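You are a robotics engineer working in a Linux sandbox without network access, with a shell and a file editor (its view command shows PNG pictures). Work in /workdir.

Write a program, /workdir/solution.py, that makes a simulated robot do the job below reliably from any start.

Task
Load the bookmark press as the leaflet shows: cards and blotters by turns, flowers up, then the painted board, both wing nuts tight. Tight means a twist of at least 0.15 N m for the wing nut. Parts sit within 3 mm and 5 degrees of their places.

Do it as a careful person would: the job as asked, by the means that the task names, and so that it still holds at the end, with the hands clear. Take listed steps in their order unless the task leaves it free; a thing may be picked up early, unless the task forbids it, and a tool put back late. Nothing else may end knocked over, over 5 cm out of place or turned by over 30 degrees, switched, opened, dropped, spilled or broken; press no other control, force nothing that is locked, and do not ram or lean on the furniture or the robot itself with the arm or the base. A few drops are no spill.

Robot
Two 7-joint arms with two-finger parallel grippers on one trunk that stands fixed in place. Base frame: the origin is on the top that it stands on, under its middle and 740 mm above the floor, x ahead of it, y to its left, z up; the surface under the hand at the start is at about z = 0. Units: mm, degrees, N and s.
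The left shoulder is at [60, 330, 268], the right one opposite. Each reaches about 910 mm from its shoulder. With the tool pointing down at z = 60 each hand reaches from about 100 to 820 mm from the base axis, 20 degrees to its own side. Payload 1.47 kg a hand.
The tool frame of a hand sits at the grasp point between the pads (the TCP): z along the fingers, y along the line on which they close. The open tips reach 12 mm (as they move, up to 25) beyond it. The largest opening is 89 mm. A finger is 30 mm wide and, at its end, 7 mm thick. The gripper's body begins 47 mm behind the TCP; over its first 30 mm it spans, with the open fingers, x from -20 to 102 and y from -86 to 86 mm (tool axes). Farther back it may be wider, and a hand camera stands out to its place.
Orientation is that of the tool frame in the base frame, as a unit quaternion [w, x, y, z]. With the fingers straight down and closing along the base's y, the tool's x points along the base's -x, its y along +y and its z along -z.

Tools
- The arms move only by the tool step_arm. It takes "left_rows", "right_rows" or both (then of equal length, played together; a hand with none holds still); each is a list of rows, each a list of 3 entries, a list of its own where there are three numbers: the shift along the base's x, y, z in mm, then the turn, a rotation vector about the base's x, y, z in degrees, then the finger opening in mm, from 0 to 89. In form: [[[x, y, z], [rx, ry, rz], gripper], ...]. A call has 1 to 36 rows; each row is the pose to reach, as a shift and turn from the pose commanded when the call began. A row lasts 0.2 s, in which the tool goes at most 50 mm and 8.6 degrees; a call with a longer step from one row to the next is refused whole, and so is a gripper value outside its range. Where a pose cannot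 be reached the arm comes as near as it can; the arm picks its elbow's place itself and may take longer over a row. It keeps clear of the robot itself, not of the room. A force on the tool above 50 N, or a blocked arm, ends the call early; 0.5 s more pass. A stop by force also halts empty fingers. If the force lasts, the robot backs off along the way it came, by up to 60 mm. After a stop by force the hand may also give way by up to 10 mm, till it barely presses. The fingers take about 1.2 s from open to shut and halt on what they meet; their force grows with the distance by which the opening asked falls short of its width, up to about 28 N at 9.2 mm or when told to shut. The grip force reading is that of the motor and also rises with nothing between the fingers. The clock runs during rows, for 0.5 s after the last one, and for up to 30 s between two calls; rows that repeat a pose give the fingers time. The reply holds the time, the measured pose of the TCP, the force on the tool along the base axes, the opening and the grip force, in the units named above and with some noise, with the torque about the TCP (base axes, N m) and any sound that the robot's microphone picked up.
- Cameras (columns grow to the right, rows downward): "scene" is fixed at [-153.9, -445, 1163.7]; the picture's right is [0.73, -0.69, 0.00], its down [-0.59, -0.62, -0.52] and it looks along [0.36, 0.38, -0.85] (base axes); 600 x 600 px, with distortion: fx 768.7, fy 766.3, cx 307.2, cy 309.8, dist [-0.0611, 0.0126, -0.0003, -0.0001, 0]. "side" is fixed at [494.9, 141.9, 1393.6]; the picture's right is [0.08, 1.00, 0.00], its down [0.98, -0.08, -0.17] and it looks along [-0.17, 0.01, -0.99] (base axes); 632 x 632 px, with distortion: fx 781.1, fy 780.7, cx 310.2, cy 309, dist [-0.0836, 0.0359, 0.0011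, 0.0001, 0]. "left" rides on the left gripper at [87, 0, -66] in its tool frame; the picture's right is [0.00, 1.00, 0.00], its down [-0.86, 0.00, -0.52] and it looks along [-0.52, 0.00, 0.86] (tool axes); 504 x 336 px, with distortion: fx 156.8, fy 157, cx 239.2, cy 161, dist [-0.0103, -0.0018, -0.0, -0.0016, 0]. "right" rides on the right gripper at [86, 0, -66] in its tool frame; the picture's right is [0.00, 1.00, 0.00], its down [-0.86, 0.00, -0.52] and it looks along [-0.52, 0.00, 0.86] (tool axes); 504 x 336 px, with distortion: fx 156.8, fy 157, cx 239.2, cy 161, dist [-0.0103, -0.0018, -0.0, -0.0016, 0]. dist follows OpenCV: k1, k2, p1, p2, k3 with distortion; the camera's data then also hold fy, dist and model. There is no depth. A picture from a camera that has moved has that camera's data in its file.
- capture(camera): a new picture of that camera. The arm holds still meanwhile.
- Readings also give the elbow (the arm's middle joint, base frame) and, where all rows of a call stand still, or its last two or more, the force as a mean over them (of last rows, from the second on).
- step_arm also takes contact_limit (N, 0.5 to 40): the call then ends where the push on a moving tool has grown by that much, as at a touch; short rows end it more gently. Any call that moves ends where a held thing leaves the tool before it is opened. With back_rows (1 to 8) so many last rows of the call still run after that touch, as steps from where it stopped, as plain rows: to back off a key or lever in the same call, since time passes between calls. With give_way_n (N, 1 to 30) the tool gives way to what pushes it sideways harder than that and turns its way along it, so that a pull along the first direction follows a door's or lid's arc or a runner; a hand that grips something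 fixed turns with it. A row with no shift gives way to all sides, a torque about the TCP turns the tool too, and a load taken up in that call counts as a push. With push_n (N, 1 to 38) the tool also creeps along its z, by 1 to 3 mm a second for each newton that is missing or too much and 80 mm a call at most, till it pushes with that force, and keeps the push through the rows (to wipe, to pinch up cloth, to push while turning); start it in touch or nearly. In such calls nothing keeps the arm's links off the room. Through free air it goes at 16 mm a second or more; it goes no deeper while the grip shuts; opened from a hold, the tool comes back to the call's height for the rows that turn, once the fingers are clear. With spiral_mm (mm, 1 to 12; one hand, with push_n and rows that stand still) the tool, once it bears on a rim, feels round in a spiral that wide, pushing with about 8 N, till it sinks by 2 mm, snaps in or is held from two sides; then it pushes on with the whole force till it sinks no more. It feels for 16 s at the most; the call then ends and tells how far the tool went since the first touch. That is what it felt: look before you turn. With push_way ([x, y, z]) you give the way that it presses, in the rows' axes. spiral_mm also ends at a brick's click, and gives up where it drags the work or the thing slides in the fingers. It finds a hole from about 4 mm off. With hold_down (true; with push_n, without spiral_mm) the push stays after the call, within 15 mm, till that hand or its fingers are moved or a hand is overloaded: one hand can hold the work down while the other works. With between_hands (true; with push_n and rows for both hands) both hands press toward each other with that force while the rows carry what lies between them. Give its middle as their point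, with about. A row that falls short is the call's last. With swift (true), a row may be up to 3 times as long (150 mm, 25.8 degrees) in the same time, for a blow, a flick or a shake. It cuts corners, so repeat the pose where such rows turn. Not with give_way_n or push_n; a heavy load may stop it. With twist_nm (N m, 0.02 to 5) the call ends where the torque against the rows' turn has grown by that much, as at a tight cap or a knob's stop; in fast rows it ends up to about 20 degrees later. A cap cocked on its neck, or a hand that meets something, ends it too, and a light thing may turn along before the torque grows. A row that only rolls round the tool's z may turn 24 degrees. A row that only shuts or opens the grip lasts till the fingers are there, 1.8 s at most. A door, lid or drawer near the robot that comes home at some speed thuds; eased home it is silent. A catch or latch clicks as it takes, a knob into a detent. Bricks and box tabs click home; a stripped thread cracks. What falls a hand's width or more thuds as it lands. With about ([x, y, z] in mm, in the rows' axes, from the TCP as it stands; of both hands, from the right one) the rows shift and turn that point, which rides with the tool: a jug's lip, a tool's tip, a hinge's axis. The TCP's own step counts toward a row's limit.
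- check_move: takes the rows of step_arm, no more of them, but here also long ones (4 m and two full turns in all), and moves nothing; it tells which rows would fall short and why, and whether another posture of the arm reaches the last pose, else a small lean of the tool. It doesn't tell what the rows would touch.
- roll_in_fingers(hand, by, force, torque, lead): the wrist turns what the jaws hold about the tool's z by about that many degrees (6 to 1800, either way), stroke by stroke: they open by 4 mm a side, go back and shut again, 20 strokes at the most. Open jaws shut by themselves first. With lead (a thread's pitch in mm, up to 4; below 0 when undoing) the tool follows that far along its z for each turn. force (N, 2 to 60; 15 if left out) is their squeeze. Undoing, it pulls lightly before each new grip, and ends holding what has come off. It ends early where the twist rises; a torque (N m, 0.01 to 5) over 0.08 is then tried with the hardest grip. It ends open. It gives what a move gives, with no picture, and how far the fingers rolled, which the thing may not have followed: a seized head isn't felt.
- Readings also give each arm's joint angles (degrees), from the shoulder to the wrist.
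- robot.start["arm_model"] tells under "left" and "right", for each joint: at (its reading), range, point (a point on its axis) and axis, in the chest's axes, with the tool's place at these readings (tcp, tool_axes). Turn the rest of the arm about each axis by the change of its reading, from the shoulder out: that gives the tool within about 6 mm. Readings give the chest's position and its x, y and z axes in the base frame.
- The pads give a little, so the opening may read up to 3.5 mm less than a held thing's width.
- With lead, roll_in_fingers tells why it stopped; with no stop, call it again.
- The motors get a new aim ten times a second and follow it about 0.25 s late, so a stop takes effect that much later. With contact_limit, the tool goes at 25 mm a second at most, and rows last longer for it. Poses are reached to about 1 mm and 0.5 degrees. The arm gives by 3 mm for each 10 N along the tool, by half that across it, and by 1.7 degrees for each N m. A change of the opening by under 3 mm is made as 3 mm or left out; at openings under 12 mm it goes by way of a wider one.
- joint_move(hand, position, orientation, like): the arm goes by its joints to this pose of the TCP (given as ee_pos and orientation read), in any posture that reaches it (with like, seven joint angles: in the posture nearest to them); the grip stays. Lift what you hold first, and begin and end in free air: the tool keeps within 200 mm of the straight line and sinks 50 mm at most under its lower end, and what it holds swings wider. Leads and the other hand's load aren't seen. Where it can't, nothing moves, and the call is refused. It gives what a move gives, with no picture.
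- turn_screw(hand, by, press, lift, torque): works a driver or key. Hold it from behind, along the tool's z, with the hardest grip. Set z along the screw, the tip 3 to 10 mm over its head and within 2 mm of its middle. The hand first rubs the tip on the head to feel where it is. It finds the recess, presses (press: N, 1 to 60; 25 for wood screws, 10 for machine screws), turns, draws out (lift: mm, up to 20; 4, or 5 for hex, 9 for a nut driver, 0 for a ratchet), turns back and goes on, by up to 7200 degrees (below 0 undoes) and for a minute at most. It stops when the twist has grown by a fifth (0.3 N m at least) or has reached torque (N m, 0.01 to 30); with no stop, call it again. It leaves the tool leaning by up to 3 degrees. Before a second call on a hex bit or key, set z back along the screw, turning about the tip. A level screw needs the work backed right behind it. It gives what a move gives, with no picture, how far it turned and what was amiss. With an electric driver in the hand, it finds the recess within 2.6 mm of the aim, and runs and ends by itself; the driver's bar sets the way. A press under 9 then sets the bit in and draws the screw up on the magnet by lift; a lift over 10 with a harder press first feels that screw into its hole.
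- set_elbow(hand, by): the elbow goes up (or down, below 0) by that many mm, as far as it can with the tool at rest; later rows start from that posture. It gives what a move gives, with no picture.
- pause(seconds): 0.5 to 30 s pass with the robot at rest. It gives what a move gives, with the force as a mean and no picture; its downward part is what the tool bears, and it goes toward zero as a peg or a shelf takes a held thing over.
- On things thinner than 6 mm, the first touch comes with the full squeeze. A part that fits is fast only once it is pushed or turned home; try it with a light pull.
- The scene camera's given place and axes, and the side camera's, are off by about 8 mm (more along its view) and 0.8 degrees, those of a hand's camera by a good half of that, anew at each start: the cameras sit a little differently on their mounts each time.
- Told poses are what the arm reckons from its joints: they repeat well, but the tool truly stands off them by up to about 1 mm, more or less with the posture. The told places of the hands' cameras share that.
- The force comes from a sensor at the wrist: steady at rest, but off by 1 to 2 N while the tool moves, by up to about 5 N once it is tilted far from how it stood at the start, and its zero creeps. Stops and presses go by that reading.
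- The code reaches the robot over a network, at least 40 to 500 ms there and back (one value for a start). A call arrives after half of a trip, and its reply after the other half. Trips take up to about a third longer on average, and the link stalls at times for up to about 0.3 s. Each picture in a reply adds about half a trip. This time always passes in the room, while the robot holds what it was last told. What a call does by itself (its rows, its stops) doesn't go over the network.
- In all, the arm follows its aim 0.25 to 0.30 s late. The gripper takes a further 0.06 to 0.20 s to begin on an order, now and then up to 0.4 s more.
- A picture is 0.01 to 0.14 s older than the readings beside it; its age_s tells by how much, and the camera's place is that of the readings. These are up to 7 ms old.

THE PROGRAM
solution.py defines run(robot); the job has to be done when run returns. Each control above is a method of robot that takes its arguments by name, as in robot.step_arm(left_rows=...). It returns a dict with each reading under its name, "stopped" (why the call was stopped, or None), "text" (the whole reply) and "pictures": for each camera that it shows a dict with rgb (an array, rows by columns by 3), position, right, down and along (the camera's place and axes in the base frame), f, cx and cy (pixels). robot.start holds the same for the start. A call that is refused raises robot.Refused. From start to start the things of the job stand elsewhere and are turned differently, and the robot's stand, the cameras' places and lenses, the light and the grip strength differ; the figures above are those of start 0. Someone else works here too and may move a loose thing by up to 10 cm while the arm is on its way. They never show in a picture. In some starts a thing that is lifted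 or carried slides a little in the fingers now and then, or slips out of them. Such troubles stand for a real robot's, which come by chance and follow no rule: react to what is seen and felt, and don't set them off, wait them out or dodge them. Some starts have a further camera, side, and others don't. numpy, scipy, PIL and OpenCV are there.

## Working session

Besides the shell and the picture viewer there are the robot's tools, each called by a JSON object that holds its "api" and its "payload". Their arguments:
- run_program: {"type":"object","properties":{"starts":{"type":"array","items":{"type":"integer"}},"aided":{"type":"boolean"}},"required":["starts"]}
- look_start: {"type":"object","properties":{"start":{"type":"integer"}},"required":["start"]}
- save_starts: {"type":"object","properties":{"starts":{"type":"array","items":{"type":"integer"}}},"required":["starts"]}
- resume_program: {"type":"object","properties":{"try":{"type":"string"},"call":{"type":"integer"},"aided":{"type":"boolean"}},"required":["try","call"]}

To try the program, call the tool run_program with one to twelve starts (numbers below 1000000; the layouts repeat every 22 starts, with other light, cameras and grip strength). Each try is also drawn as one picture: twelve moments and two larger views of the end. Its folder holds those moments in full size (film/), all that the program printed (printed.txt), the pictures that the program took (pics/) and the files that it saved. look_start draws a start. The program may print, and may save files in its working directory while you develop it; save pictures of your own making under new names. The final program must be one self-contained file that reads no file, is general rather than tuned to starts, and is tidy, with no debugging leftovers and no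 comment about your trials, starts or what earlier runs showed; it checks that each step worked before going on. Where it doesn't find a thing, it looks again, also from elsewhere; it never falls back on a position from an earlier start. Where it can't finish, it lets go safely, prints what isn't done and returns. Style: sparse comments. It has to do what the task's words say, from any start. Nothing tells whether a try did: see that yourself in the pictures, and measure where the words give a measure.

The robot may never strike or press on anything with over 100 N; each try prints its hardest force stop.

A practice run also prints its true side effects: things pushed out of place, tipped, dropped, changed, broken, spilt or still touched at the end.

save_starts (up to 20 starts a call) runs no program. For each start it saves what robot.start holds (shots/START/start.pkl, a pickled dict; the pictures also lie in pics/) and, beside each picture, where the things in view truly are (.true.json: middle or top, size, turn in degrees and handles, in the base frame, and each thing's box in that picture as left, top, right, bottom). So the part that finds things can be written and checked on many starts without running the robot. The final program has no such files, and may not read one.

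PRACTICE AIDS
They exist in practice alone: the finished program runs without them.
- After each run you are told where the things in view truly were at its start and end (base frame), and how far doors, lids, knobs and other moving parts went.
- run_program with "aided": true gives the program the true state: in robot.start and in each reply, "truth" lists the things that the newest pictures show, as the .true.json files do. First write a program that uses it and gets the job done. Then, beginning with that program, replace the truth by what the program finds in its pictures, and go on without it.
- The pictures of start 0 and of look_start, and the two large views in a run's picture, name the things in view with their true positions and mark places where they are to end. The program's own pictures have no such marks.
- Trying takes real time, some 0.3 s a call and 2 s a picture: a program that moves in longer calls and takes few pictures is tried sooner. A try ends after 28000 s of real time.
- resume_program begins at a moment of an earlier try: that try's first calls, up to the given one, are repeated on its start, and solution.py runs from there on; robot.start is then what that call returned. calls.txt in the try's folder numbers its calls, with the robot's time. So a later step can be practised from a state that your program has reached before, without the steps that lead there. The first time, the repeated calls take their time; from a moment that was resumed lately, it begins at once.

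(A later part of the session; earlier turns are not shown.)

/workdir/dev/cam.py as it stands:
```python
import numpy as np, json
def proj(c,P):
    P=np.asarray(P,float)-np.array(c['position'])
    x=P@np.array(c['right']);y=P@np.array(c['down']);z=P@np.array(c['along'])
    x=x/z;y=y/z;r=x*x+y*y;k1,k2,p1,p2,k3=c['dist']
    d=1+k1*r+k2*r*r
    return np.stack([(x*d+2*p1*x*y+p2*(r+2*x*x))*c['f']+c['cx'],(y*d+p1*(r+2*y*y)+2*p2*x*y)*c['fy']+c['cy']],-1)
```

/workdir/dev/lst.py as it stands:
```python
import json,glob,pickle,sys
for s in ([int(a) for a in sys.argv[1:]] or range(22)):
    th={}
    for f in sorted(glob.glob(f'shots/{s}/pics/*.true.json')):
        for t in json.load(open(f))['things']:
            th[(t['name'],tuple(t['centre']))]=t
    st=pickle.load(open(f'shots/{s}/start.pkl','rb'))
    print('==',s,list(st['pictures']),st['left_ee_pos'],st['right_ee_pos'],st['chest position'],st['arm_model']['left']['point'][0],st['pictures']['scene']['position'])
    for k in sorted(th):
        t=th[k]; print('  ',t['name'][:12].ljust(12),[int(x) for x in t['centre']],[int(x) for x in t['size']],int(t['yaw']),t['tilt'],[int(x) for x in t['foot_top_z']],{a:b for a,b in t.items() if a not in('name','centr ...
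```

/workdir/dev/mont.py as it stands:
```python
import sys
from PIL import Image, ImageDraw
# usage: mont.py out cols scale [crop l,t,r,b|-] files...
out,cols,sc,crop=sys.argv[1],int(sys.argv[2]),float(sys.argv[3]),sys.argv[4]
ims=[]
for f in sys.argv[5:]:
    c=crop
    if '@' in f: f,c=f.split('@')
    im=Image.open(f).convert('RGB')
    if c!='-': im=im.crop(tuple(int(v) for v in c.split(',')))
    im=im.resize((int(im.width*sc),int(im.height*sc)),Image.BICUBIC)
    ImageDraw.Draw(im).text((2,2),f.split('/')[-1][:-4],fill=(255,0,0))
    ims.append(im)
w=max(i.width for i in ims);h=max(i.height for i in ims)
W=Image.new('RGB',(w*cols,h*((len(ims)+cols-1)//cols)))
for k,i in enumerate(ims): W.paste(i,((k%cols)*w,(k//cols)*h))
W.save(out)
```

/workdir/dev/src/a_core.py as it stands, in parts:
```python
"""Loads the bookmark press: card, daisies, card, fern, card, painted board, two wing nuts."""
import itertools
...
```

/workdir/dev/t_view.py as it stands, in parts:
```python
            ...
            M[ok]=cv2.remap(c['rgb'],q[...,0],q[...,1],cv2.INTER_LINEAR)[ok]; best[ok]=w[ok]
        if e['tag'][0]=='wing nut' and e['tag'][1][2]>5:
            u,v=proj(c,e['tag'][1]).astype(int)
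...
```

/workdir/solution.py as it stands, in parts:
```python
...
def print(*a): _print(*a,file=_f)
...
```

```bash
cd /workdir && cut -c1-260 runs/015_start1/out.txt
```

```text
239.5 14.2   [314.9, 61.2, 82.3] 66.2 3.3 [-1.5, -0.2, 5.6] 0.03 ([352.0, 134.0, 37.0], -117.0) ([315.0, 61.0, 58.0], 161.0)
244.6 8.2   [315.9, 58.5, 83.0] -106.7 3.0 [0.2, 0.1, 0.1] 0.01
249.2 17.7   [315.1, 59.7, 82.6] 69.5 3.3 [-1.9, -0.4, 4.3] 0.03 ([353.0, 132.0, 37.0], -117.0) ([316.0, 59.0, 57.0], -19.0)
254.3 7.8   [316.0, 58.8, 83.2] -105.1 3.0 [0.3, 0.5, -0.3] 0.02
257.5 13.1   [316.5, 58.8, 82.7] 71.4 3.0 [-0.2, -1.2, 6.0] 0.04 ([353.0, 132.0, 37.0], -117.0) ([316.0, 59.0, 57.0], 161.0)
262.6 8.0   [314.4, 59.3, 82.1] -103.7 3.0 [0.2, 0.1, -0.2] 0.02
266.7 18.0   [316.3, 58.9, 81.6] 72.8 3.3 [0.6, -2.5, 6.5] 0.04 ([352.0, 132.0, 37.0], -118.0) ([315.0, 60.0, 56.0], -19.0)
271.6 7.4   [313.8, 60.7, 81.9] -102.6 3.0 [0.1, -0.3, 0.1] 0.02
275.4 15.4   [315.4, 60.3, 81.0] 74.3 3.0 [0.8, -2.0, 5.8] 0.04 ([352.0, 133.0, 37.0], -119.0) ([314.0, 61.0, 56.0], 161.0)
280.5 7.3   [313.7, 60.2, 81.7] -100.7 3.0 [0.0, -0.3, -0.2] 0.03
283.2 11.6   [314.0, 60.4, 81.2] 74.9 3.3 [-0.9, -2.3, 4.0] 0.04 ([352.0, 132.0, 37.0], -119.0) ([314.0, 60.0, 55.0], -19.0)
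288.4 7.5   [315.5, 59.5, 80.0] -99.2 3.0 [-0.2, -0.8, -0.5] 0.01
292.9 15.4   [315.7, 61.1, 79.5] 76.1 3.0 [-0.5, 1.0, 4.1] 0.03 ([355.0, 133.0, 37.0], -118.0) ([317.0, 61.0, 55.0], 161.0)
298.0 5.4   [315.0, 58.4, 80.4] -98.6 3.0 [0.2, 0.2, 0.0] 0.01
301.2 9.0   [316.7, 57.8, 79.8] 76.9 3.3 [2.3, -1.0, 3.3] 0.02 ([353.0, 130.0, 37.0], -119.0) ([315.0, 58.0, 54.0], -19.0)
306.6 6.0   [313.9, 60.3, 80.4] -97.0 3.0 [-0.1, -0.5, -0.2] 0.0
310.2 10.3   [314.8, 60.2, 79.7] 78.1 3.3 [0.8, -3.1, 6.0] 0.04 ([353.0, 132.0, 37.0], -120.0) ([313.0, 61.0, 54.0], 161.0)
315.3 5.4   [314.3, 59.4, 78.4] -96.3 3.0 [0.1, -0.4, -0.1] 0.02
318.1 8.8   [314.4, 61.7, 77.8] 78.2 3.3 [-1.6, 0.3, 4.6] 0.02 ([355.0, 133.0, 37.0], -119.0) ([316.0, 61.0, 53.0], -19.0)
323.2 5.6   [315.4, 57.8, 79.1] -96.3 3.0 [0.6, 0.3, -0.1] 0.01
327.3 12.4   [314.6, 59.2, 78.6] 78.0 3.0 [-0.7, 1.1, 3.3] 0.02 ([354.0, 130.0, 37.0], -119.0) ([315.0, 59.0, 53.0], 161.0)
332.2 5.7   [315.9, 58.7, 78.6] -95.3 3.0 [0.1, -0.2, -0.3] 0.01
336.6 14.5 stopped in row 9 (right hand): the torque grew by the amount  [316.0, 58.9, 78.1] 66.5 3.0 [0.3, -0.8, 1.1] -0.03 ([355.0, 130.0, 37.0], -119.0) ([316.0, 59.0, 52.0], -7.0)
338.6 5.0   [317.7, 62.0, 76.6] 74.3 3.3 [-3.9, -7.0, 23.6] 0.07 ([357.0, 133.0, 37.0], -119.0) ([318.0, 62.0, 52.0], -14.0)
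340.3 5.9   [317.9, 62.4, 76.3] 81.9 3.3 [-3.0, -5.9, 22.6] 0.13 ([357.0, 133.0, 37.0], -119.0) ([318.0, 62.0, 52.0], -22.0)
342.0 6.3   [317.9, 62.6, 76.2] 89.8 3.3 [-3.5, -6.4, 25.1] 0.19 ([357.0, 134.0, 37.0], -119.0) ([318.0, 63.0, 52.0], -30.0)
343.7 7.2   [318.0, 63.0, 76.2] 97.4 3.3 [-3.1, -6.5, 25.2] 0.24 ([358.0, 134.0, 37.0], -120.0) ([318.0, 63.0, 52.0], -38.0)
345.4 6.6   [318.2, 63.5, 76.1] 105.1 3.3 [-3.1, -5.6, 25.7] 0.27 ([358.0, 134.0, 37.0], -120.0) ([319.0, 64.0, 52.0], -46.0)
347.1 5.8   [319.6, 64.8, 76.1] 112.8 3.3 [-0.7, -2.1, 23.6] 0.29 ([364.0, 133.0, 37.0], -124.0) ([320.0, 65.0, 52.0], -54.0)
348.8 5.9   [321.3, 65.4, 76.3] 120.5 3.3 [1.7, -3.2, 26.1] 0.27 ([374.0, 128.0, 37.0], -130.0) ([322.0, 66.0, 52.0], -62.0)
350.5 6.6   [322.3, 65.6, 76.2] 128.6 3.3 [2.4, -1.9, 25.2] 0.29 ([381.0, 122.0, 37.0], -136.0) ([322.0, 66.0, 52.0], -70.0)
352.2 6.4   [322.1, 65.1, 76.2] 136.4 3.3 [2.6, -1.7, 25.3] 0.24 ([387.0, 114.0, 37.0], -144.0) ([322.0, 65.0, 52.0], -78.0)
353.8 3.7   [315.7, 59.3, 68.7] 136.4 44.0 [0.3, 0.2, 0.1] 0.0
```

View /workdir/runs/015_start1/film.png

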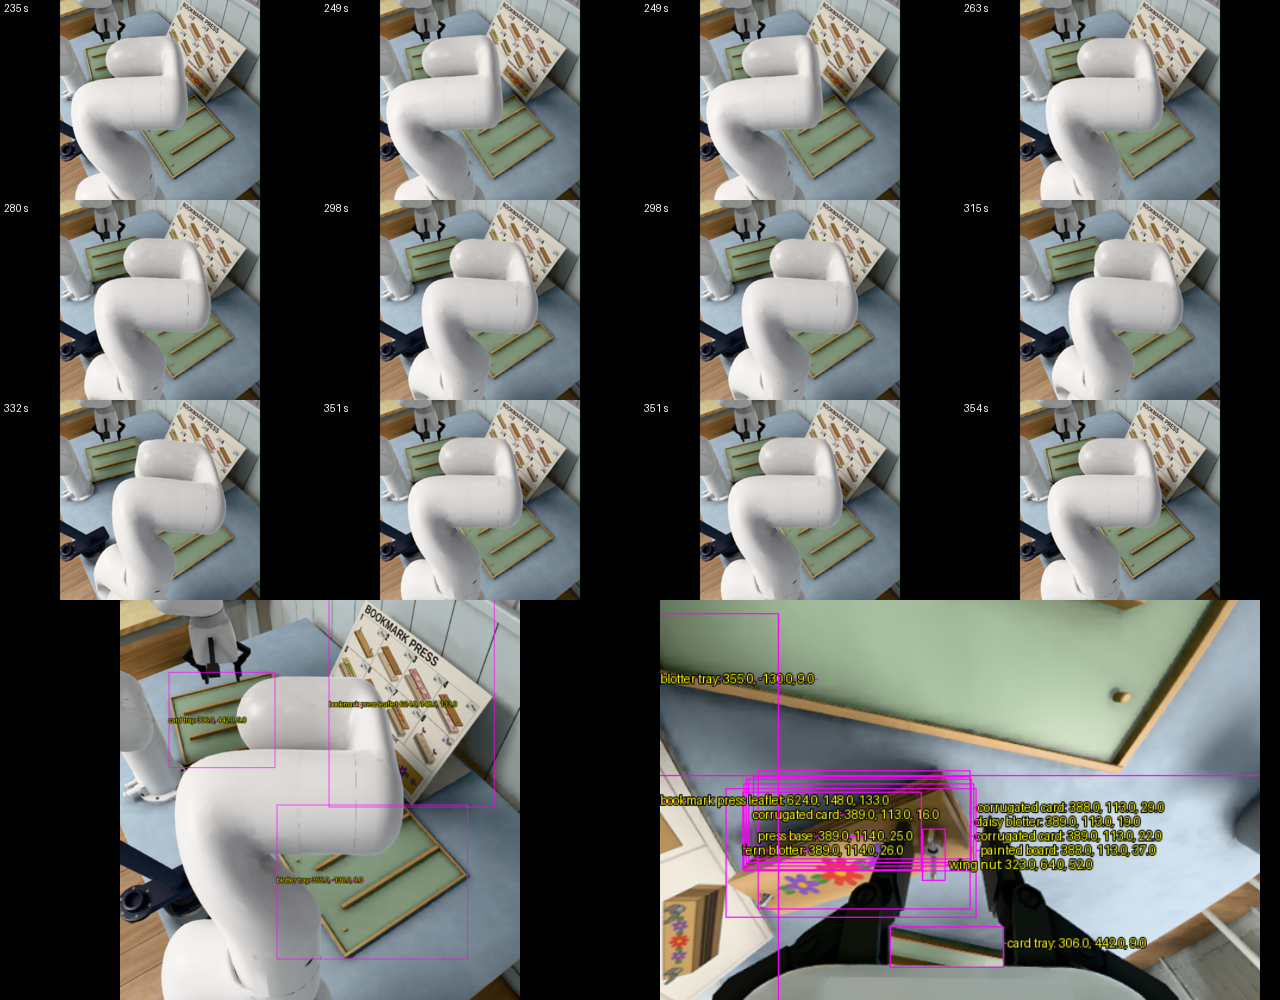

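```bash
cd /workdir && python dev/lst.py | grep -E "==|wing|press base|painted" | cut -c1-75 | sed 's/\[.scene.*//' | awk '{ if ($1=="==") printf "\n%s:", $2; else {gsub(/ +/," "); printf " |%s", $0} }' | sed 's/\[200, 56, [0-9]*\]//g; s/\[36, 14, 1[89]\]//g; s/painted boar/B/; s/press base/P/; s/wing nut/N/g'; echo; ls runs/013_start0/pics | head -40
```

```text
0: | B [440, -132, 25]  71 3 [18, 33]  | P [313, 151, 25]  -97 0 [0, 51]  | N [147, 35, 5]  45 113 [-5, 15]  | N [217, -220, 12]  -166 98 [0, 24] 
1: | B [481, -165, 25]  -34 2 [16, 33]  | P [350, 131, 25]  -116 0 [0, 51]  | N [145, -154, 5]  147 113 [-5, 15]  | N [196, 147, 5]  -19 113 [-5, 15] 
2: | B [348, -111, 26]  -165 0 [20, 33]  | P [324, 97, 25]  17 0 [0, 51]  | N [170, -273, 9]  -15 92 [-5, 23]  | N [199, -84, 11]  -169 113 [1, 21] 
3: | B [442, -166, 19]  -15 8 [0, 37]  | P [305, 145, 25]  -171 0 [0, 51]  | N [140, -133, 11]  90 113 [1, 21]  | N [145, -27, 12]  -121 98 [0, 24] 
4: | B [434, -154, 26]  0 2 [17, 34]  | P [406, 124, 25]  168 0 [0, 51]  | N [114, -143, 5]  -69 113 [-5, 15]  | N [141, -26, 5]  -119 113 [-5, 15] 
5: | B [416, -134, 25]  162 2 [16, 34]  | P [72, 130, 25]  1 0 [0, 51]  | N [37, -142, 5]  -144 113 [-5, 15]  | N [200, 61, 9]  -16 79 [-7, 25] 
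6: | B [450, -189, 24]  -122 0 [18, 30]  | P [121, 191, 25]  21 0 [0, 51]  | N [63, -100, 5]  176 113 [-5, 15]  | N [131, -95, 5]  78 113 [-5, 15] 
7: | B [337, -56, 26]  13 1 [18, 35]  | P [292, 150, 25]  -17 0 [0, 51]  | N [137, 151, 5]  -65 113 [-5, 15]  | N [152, -96, 11]  -74 113 [1, 21] 
8: | B [467, -106, 24]  81 0 [18, 30]  | P [231, 222, 25]  94 0 [0, 51]  | N [169, -71, 5]  103 113 [-5, 15]  | N [186, 31, 8]  33 86 [-6, 22] 
9: | B [435, -441, 20]  -104 4 [6, 33]  | P [175, -132, 25]  6 0 [0, 51]  | N [153, -267, 5]  110 113 [-5, 15]  | N [178, -521, 5]  131 113 [-5, 15] 
10: | B [425, -216, 22]  22 7 [11, 33]  | P [209, 113, 25]  24 0 [0, 51]  | N [83, -182, 5]  -124 113 [-5, 15]  | N [216, -93, 12]  -92 101 [3, 20] 
11: | B [388, -162, 25]  -113 3 [18, 33]  | P [242, 171, 25]  -86 0 [0, 51]  | N [147, -81, 8]  119 84 [-6, 23]  | N [201, -346, 5]  147 113 [-5, 15] 
12: | B [408, -83, 26]  4 1 [18, 35]  | P [259, 121, 25]  178 0 [0, 51]  | N [69, -102, 5]  98 113 [-5, 15]  | N [69, 99, 5]  -136 113 [-5, 15] 
13: | B [417, -411, 26]  69 3 [17, 35]  | P [229, -92, 25]  41 0 [0, 51]  | N [123, -604, 5]  106 113 [-5, 15]  | N [220, -314, 12]  162 99 [0, 24] 
14: | B [417, 35, 20]  68 6 [3, 37]  | P [226, 199, 25]  21 0 [0, 51]  | N [127, 80, 5]  173 113 [-5, 15]  | N [215, -272, 5]  128 113 [-5, 15] 
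15: | B [406, -452, 26]  102 0 [20, 33]  | P [388, -115, 25]  -149 0 [0, 51]  | N [153, -346, 5]  10 113 [-5, 15]  | N [363, -635, 5]  23 113 [-5, 15] 
16: | B [439, -165, 25]  -80 3 [18, 33]  | P [380, 106, 25]  -110 0 [0, 51]  | N [83, -97, 5]  111 113 [-5, 15]  | N [285, -360, 5]  -63 113 [-5, 15] 
17: | B [447, -153, 25]  -13 2 [17, 34]  | P [275, 200, 25]  -30 0 [0, 51]  | N [69, -144, 5]  -96 113 [-5, 15]  | N [260, 53, 5]  -164 113 [-5, 15] 
18: | B [412, -542, 24]  84 5 [9, 39]  | P [349, -154, 25]  91 0 [0, 51]  | N [211, -443, 11]  -77 113 [1, 21]  | N [218, -620, 9]  -57 93 [-5, 23] 
19: | B [339, -211, 25]  -140 6 [10, 40]  | P [373, 144, 25]  126 0 [0, 51]  | N [35, -111, 5]  131 113 [-5, 15]  | N [179, 61, 5]  -167 113 [-5, 15] 
20: | B [427, -243, 26]  77 2 [18, 34]  | P [289, 62, 25]  15 0 [0, 51]  | N [35, -84, 5]  -103 113 [-5, 15]  | N [123, -255, 5]  8 113 [-5, 15] 
21: | B [441, -43, 23]  64 4 [10, 36]  | P [374, 243, 25]  -144 0 [0, 51]  | N [108, -147, 5]  71 113 [-5, 15]  | N [360, 100, 5]  47 113 [-5, 15] 
000_left.json
000_left.png
000_right.json
000_right.png
000_scene.json
000_scene.png
000_side.json
000_side.png
002_left.json
002_left.png
004_left.json
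004_left.png
007_left.json
007_left.png
009_left.json
009_left.png
013_right.json
013_right.png
015_right.json
015_right.png
017_right.json
017_right.png
020_right.json
020_right.png
023_left.json
023_left.png
026_left.json
026_left.png
028_left.json
028_left.png
031_left.json
031_left.png
034_left.json
034_left.png
036_left.json
036_left.png
038_left.json
038_left.png
041_left.json
041_left.png
```

```bash
cd /workdir && cat dev/collect.py | sed -n 1,200p | tail -60; cat dev/t_col.py | head -60
```

```text
        print(h,a.round(),(s.pose(h)-a).round(1),s.last['time_s'],np.round(s.last[h+'_joint angles']),s.last['stopped'] or '',[v for k,v in s.last.items() if 'reach' in k] or '',file=s.f)
    def cap(s,h,tag):
        r=s.r.capture(camera=h)
        s.log.append(dict(cam=h,tag=tag,pic=dict(r['pictures'][h]),pose=s.pose(h),gap=s.last[h+'_finger_gap'],truth=r['truth']))
    def ok(s,h,q):
        R=tool_axes(q); P=q[:,:3]-247*R[:,:,2]; r=np.linalg.norm((P-s.S(h))[:,:2],axis=1)
        good=(r>240)&(r<680)&(abs(wrap(q[:,3]-s.mid(h,q)))<150)
        for pt in [(0,0,0),(100,0,-60),(0,86,-50),(0,-86,-50),(-40,0,-100)]:
            w=q[:,:3]+R@pt
            for c,rad in(((0,0),75),((60,330),85),((60,-330),85)): good&=np.linalg.norm(w[:,:2]-c,axis=1)>rad
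            good&=w[:,0]<s.front+.3*w[:,2]-15
        return good
def run(robot):
    d=D(robot); t0=time.time()
    for h,sg in(('left',1),('right',-1)):
        ys=[160,390,620]
        if abs(d.pose(h)[1])>560: d.go(h,[330,sg*620,235,sg*90,25,0])
        for y in ys: d.go(h,[330,sg*y,235,sg*90,25,0]); d.cap(h,'survey')
        d.go(h,g=30); d.cap(h,'fingers'); d.go(h,g=89)
    T={(t['name'],tuple(t['centre'])):t for e in d.log+[robot.start] for t in e['truth']}
    T=[T[k] for k in sorted(T)]
    get=lambda n:[t for t in T if n in t['name']]
    d.front=get('leaflet')[0]['centre'][0]-97
    def hop(h,q):
        a=d.pose(h); z=170
        via=[a*[1,1,0,1,1,1]+[0,0,z,0,0,0],q*[1,1,0,1,1,1]+[0,0,z,0,0,0]]
        m=d.mid(h,q); via[1][3]=m+wrap(via[1][3]-m)
        if np.linalg.norm((a-q)[:2])>150:
            v=(via[0]+via[1])/2; v[0]=max(v[0],350); via.insert(1,v)
        d.go(h,*via,q)
    for h,sg in(('left',1),('right',-1)):
        c=np.array(get('corr')[1]['centre'] if h=='left' else get('fern')[0]['centre'])
        v=(c-d.S(h))*[1,1,0]; c=c+unit(v)*max(0,290-np.linalg.norm(v))
        for k,(a,z,p) in enumerate([(-120,100,0),(-40,130,15),(40,100,0),(120,130,15)]):
            q=np.array([c[0],c[1],z,d.mid(h,c)+sg*a,p,0])
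            (hop if k==0 else d.go)(h,q); d.cap(h,'calib')
        things=get('base')+get('wing')+(get('painted') if h=='right' else [])
        for t in things:
            c=np.array(t['centre']); nut='nut' in t['name']
            if nut:
                rr=np.linalg.norm((c-d.S('right'))[:2]); rl=np.linalg.norm((c-d.S('left'))[:2])
                if (h=='right')!=(rr>260 or rl>720): continue
            g=grid(np.arange(-20,111,15),np.arange(-90,91,15),np.arange(0,360,15))
            q=np.zeros((len(g),6)); q[:,3]=g[:,2]+t['yaw']
            q[:,:3]=c+heading(q[:,3])*g[:,:1]+heading(q[:,3]+90)*g[:,1:2]; q[:,2]=72 if nut else 90
            q=q[d.ok(h,q)]
            if not len(q): continue
            w=unit(q[:,:3]+tool_axes(q)@[87,0,-66]-c)
            used=[]; a=d.pose(h)
            for k in range(3):
                yaw=d.mid(h,q)+wrap(q[:,3]-d.mid(h,q))
                cost=abs(yaw-a[3])/400+np.linalg.norm((q-a)[:,:2],axis=1)/2000
                if k==0: cost+=np.arccos(w[:,2]) if nut else np.linalg.norm((q[:,:3]-c)[:,:2],axis=1)/100
                else: cost+=sum(np.maximum(0,.7-np.arccos(np.clip(w@u,-1,1))) for u in used)+3*np.maximum(0,np.arccos(w[:,2])-.7)
                i=cost.argmin(); used.append(w[i])
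                (hop if k==0 or abs(yaw[i]-a[3])>40 else d.go)(h,q[i]); a=d.pose(h); d.cap(h,(t['name'],tuple(c)))
        hop(h,np.array([330,sg*620,235,sg*90,25,0]))
    d.last=robot.pause(seconds=.5)
    pickle.dump(dict(log=d.log,truth=T,end=d.last['truth']),open('log.pkl','wb'))
    print('real',time.time()-t0,file=d.f)
import pickle,sys,cv2,glob,json
sys.path.insert(0,'dev')
from cam import *
img=np.full((900,1800,3),255,np.uint8)
col={'base':(0,140,255),'corr':(20,60,120),'dais':(200,100,255),'fern':(0,210,210),'pain':(0,0,255),'floor':(0,160,0),'table':(255,80,0),'leaf':(130,130,130),'nut':(0,0,0)}
def samples(c,T):
    o={}
    for t in T:
        a=np.radians(t['yaw']);ex=np.array([np.cos(a),np.sin(a),0]);ey=np.array([-ex[1],ex[0],0]);p=np.array(t['centre'])
        n=t['name'];L=[]
        if 'base' in n: k='base';p[2]=14;L=[(x,y) for x in(-55,0,55) for y in(-12,12)]; o.setdefault('table',[]).extend(p*[1,1,0]+ey*y for y in(-50,50))
        elif 'tray' in n: k='floor';p[2]=6;L=[(x,-125) for x in(-20,0,20)]
        elif 'leaf' in n: k='leaf';p[2]=25;L=[(x,-83) for x in(-170,-30)]
        elif 'nut' in n: continue
        else: k=n[:4];L=[(x,y) for x in(-76,76) for y in(-14,14)]
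        o.setdefault(k,[]).extend(p+ex*x+ey*y for x,y in L)
    im=cv2.GaussianBlur(c['rgb'],(0,0),.8).astype(float)+4
    for k in o:
        P=np.array(o[k]);q=proj(c,P);d=P-c['position']
        ok=(q[:,0]>2)&(q[:,0]<500)&(q[:,1]>2)&(q[:,1]<175)&(d@c['along']>0)&(np.linalg.norm(d,axis=1)<480)
        q=q[ok].round().astype(int); o[k]=im[q[:,1],q[:,0]]
    return o
groups=[]
for f in glob.glob('runs/013_*/log.pkl'):
    D=pickle.load(open(f,'rb'))
    for h in('left','right'): groups.append([samples(e['pic'],D['truth']) for e in D['log'] if e['cam']==h and e['tag'] in('survey','calib')])
for f in glob.glob('shots/*'):
    st=pickle.load(open(f+'/start.pkl','rb'))
    for h in('left','right'): groups.append([samples(st['pictures'][h],json.load(open(f+f'/pics/000_{h}.true.json'))['things'])])
ab=lambda v:np.log(v[:,[0,2]]/v[:,1:2])
for g in groups:
    tb=[o['table'] for o in g if 'table' in o and len(o['table'])]
    if not tb: continue
    m=np.median(ab(np.vstack(tb)),0)
    for o in g:
        for k,v in o.items():
            for off,sh in((0,0),(900,m-[-.12,.13])):
                for a,b in ab(v)-sh: cv2.circle(img,(int(off+350+a*600),int(250-b*600)),1,col[k],-1)
for off in(0,900):
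    for t in np.arange(-1,1,.2):
        cv2.line(img,(int(off+350+t*600),0),(int(off+350+t*600),900),(220,220,220)) if t>-.55 else 0;cv2.line(img,(0,int(250-t*600)),(1800,int(250-t*600)),(220,220,220))
        if t>-.55: cv2.putText(img,'%.1f'%t,(int(off+350+t*600),12),0,.4,0)
        cv2.putText(img,'%.1f'%t,(off,int(250-t*600)),0,.4,0)
cv2.imwrite('dev/m0.png',img)
```

```bash
cd /workdir && python dev/mont.py dev/m0.png 4 0.9 - $(ls runs/013_start2/pics/*_left.png runs/013_start2/pics/*_right.png | sort | sed -n '3,5p;7,9p;11,24p')
```

```text
(no output)
```

View /workdir/dev/m0.png

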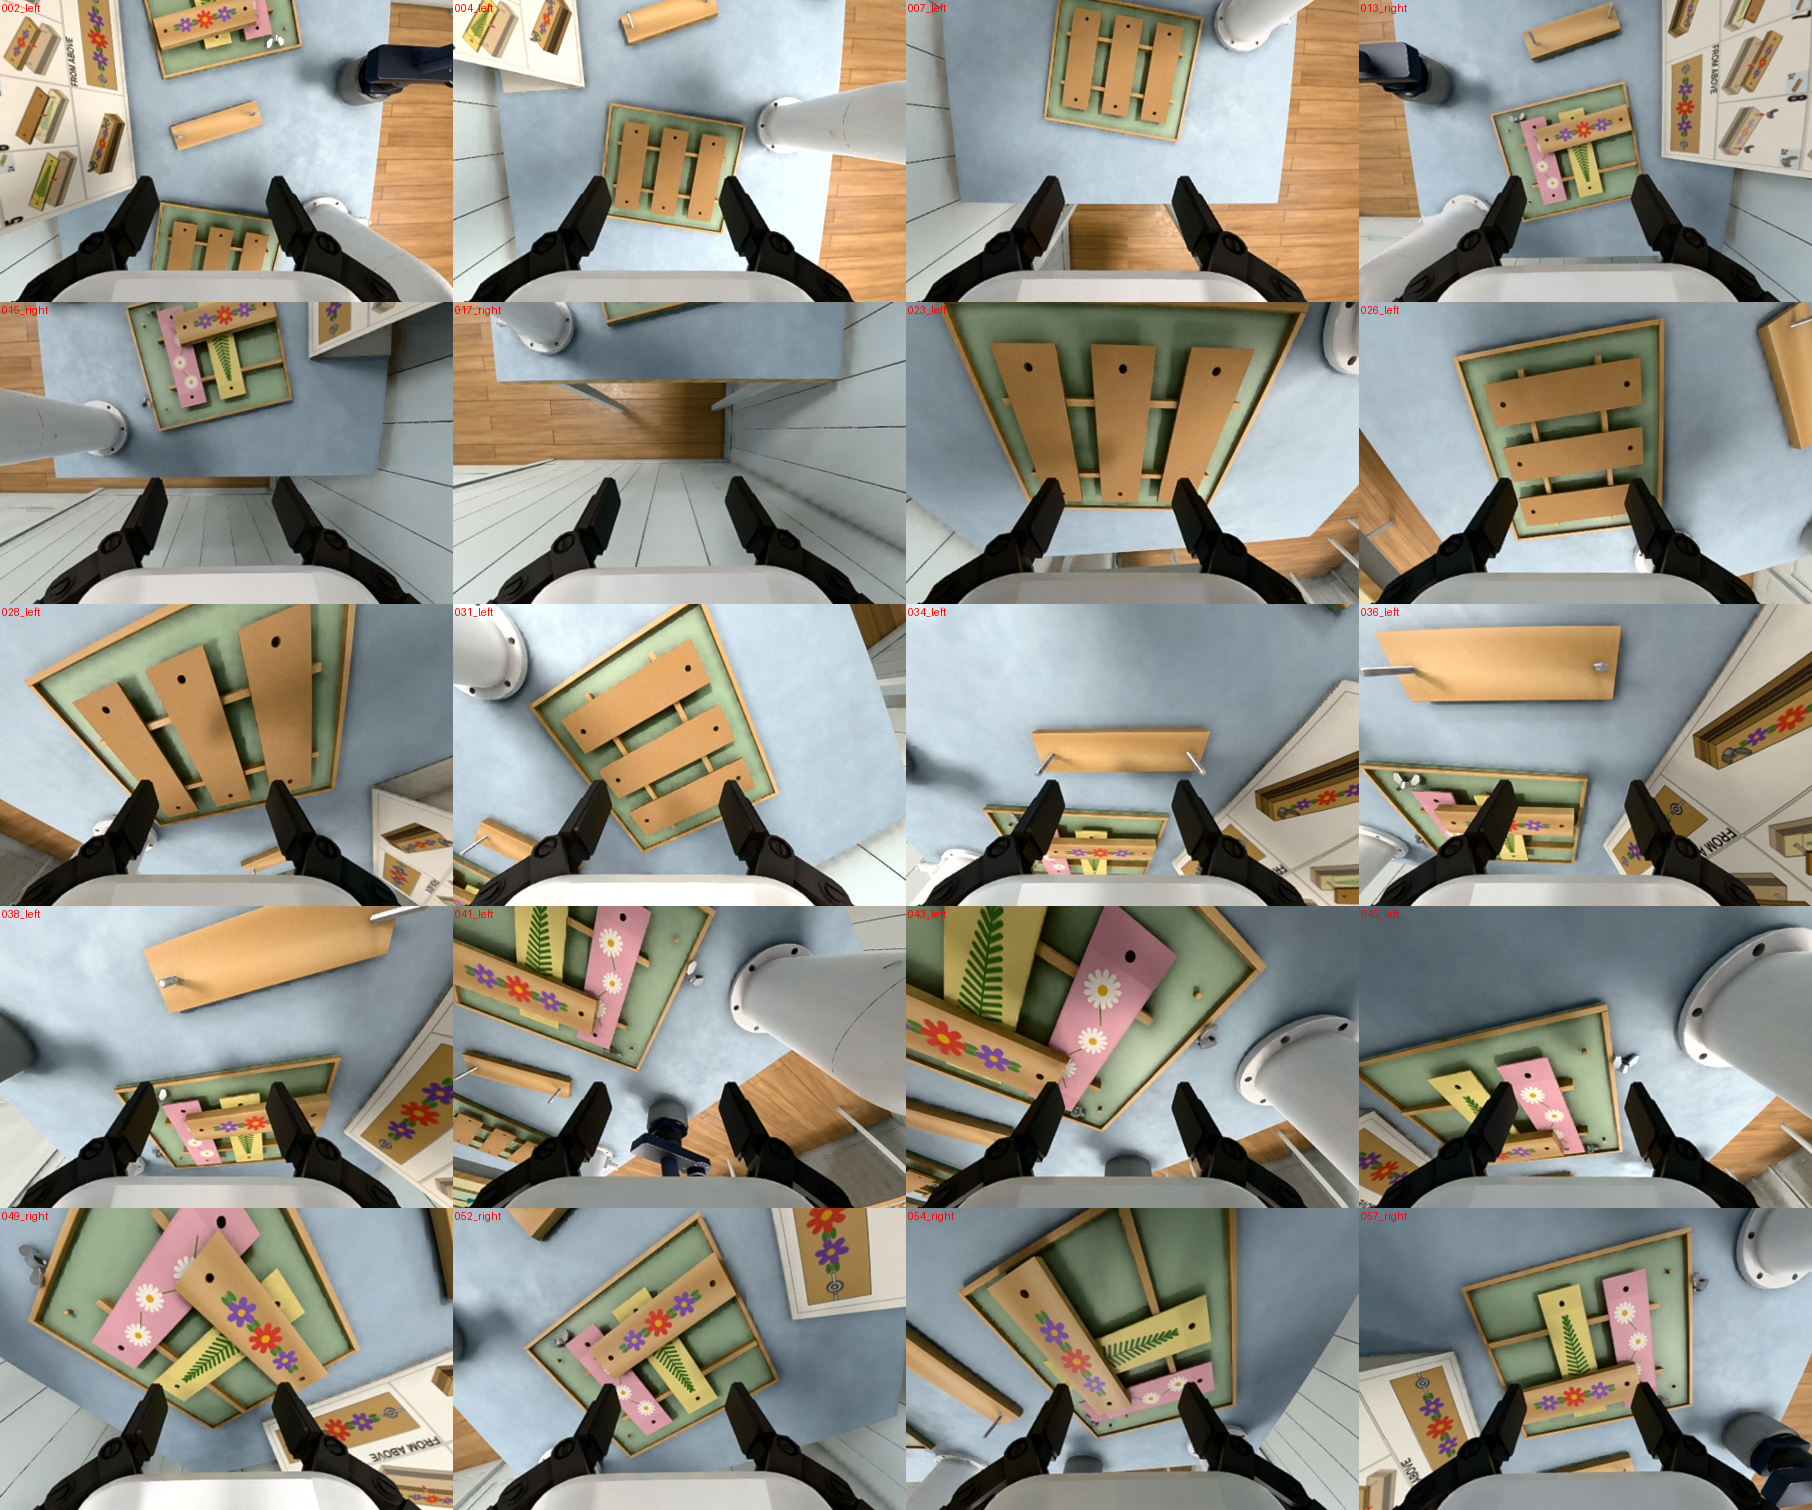

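```bash
cd /workdir && python dev/lst.py | grep -E "==|leaf|bookmark|tray" | cut -c1-75 | sed 's/\[.scene.*//' | awk '{ if ($1=="==") printf "\n%s:", $2; else {gsub(/ +/," "); printf " |%s", $0} }' | sed 's/\[270, 310, 18\]//g; s/0 \[0, 18\]//g; s/bookmark pre/L/; s/blotter tray/BT/; s/card tray/CT/g'; echo; python - <<'E'
import pickle,numpy as np
st=pickle.load(open('shots/0/start.pkl','rb'))
for h in('left','right'):
    m=st['arm_model'][h]
    for k in m: print(h,k,np.round(m[k],2).tolist())
E
grep -rh "fall short" runs/*/out.txt runs/*/printed.txt | cut -c1-500 | sort | uniq | shuf -n 6 --random-source=solution.py
```

```text
0: | BT [356, -108, 9]  -90   | L [624, 150, 133] [420, 193, 265] -90 0 [0, 265] 
1: | BT [355, -130, 9]  -90   | L [624, 148, 133] [420, 193, 265] -90 0 [0, 265] 
2: | BT [319, -172, 9]  -77   | L [623, 36, 133] [420, 193, 265] -87 0 [0, 265] 
3: | BT [272, -96, 9]  -104   | L [631, 132, 133] [420, 193, 265] -90 0 [0, 265] 
4: | BT [355, -130, 9]  -90   | L [629, 131, 133] [420, 193, 265] -89 0 [0, 265]  | CT [324, 367, 9]  -77  
5: | BT [305, -80, 9]  -90   | L [574, 200, 133] [420, 193, 265] -90 0 [0, 265] 
6: | BT [355, -130, 9]  -90   | L [628, 168, 133] [420, 193, 265] -91 0 [0, 265]  | CT [327, 455, 9]  -87  
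7: | BT [281, -77, 9]  -94   | L [567, 166, 133] [420, 193, 265] -88 0 [0, 265] 
8: | BT [355, -80, 9]  -90   | L [624, 200, 133] [420, 193, 265] -90 0 [0, 265] 
9: | BT [355, -330, 9]  -90   | L [624, -50, 133] [420, 193, 265] -90 0 [0, 265]  | CT [285, 119, 9]  -77  
10: | BT [355, -130, 9]  -90   | L [624, 150, 133] [420, 193, 265] -90 0 [0, 265] 
11: | BT [311, -125, 9]  -96   | L [630, 248, 133] [420, 193, 265] -91 0 [0, 265] 
12: | BT [355, -130, 9]  -90   | L [625, 156, 133] [420, 193, 265] -90 0 [0, 265] 
13: | BT [355, -430, 9]  -90   | L [614, -46, 133] [420, 193, 265] -91 0 [0, 265]  | CT [286, 173, 9]  -88  
14: | BT [355, -80, 9]  -90   | L [627, 185, 133] [420, 193, 265] -89 0 [0, 265] 
15: | BT [355, -430, 9]  -90   | L [625, -166, 133] [420, 193, 265] -91 0 [0, 265]  | CT [282, 128, 9]  -95  
16: | BT [355, -180, 9]  -90   | L [629, 135, 133] [420, 193, 265] -90 0 [0, 265] 
17: | BT [355, -130, 9]  -90   | L [624, 150, 133] [420, 193, 265] -90 0 [0, 265] 
18: | L [618, -201, 133] [420, 193, 265] -93 0 [0, 265]  | CT [272, 117, 9]  -84  
19: | BT [295, -146, 9]  -92   | L [581, 161, 133] [420, 193, 265] -91 0 [0, 265] 
20: | BT [355, -230, 9]  -90   | L [627, 62, 133] [420, 193, 265] -91 0 [0, 265] 
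21: | BT [355, -130, 9]  -90   | L [627, 172, 133] [420, 193, 265] -90 0 [0, 265]  | CT [311, 477, 9]  -91  
left at [43.47, -16.09, -6.28, 119.02, -1.72, 77.01, -142.2]
left range [[-175.0, 175.0], [-116.0, 118.0], [-175.0, 175.0], [-3.0, 181.0], [-175.0, 175.0], [-95.0, 178.0], [-175.0, 175.0]]
left point [[60.0, 330.0, 0.0], [60.0, 330.0, 0.0], [1.1, 385.9, 281.6], [41.4, 355.5, 296.0], [320.2, 142.1, 294.4], [320.2, 142.1, 294.4], [380.2, 95.4, 197.4]]
left axis [[0.0, 0.0, -1.0], [0.69, 0.73, 0.0], [0.2, -0.19, -0.96], [0.61, 0.79, -0.03], [-0.77, 0.6, 0.23], [0.61, 0.79, -0.0], [0.0, 0.0, 1.0]]
{'stopped': None, 'text': 'left hand would fall short: row 3 (row 3: joint 1, 7 at its end (1 is at the shoulder); short by 766.0 mm and 0.0 degrees; no clear posture reaches the last pose from here)', 'left hand would fall short': 'row 3 (row 3: joint 1, 7 at its end (1 is at the shoulder); short by 766.0 mm and 0.0 degrees; no clear posture reaches the last pose from here)', 'truth': [{'name': 'press base', 'centre': [350.0, 131.0, 25.0], 'size': [200.0, 56.0, 51.0], 'yaw': -116.0, 'tilt': 0, Traceback (most recent call last):
  File "<stdin>", line 5, in <module>
    return _wrapfunc(a, 'round', decimals=decimals, out=out)
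    return _wrapit(obj, method, *args, **kwds)
    result = getattr(arr, method)(*args, **kwds)
numpy._core._exceptions._UFuncOutputCastingError: Cannot cast ufunc 'multiply' output from dtype('float64') to dtype('bool') with casting rule 'same_kind'
```

```bash
cd /workdir && python dev/mont.py dev/m0.png 3 1 - $(ls shots/*/pics/000_side.png | head -3) shots/5/pics/000_scene.png shots/20/pics/000_scene.png shots/15/pics/000_scene.png
```

```text
(no output)
```

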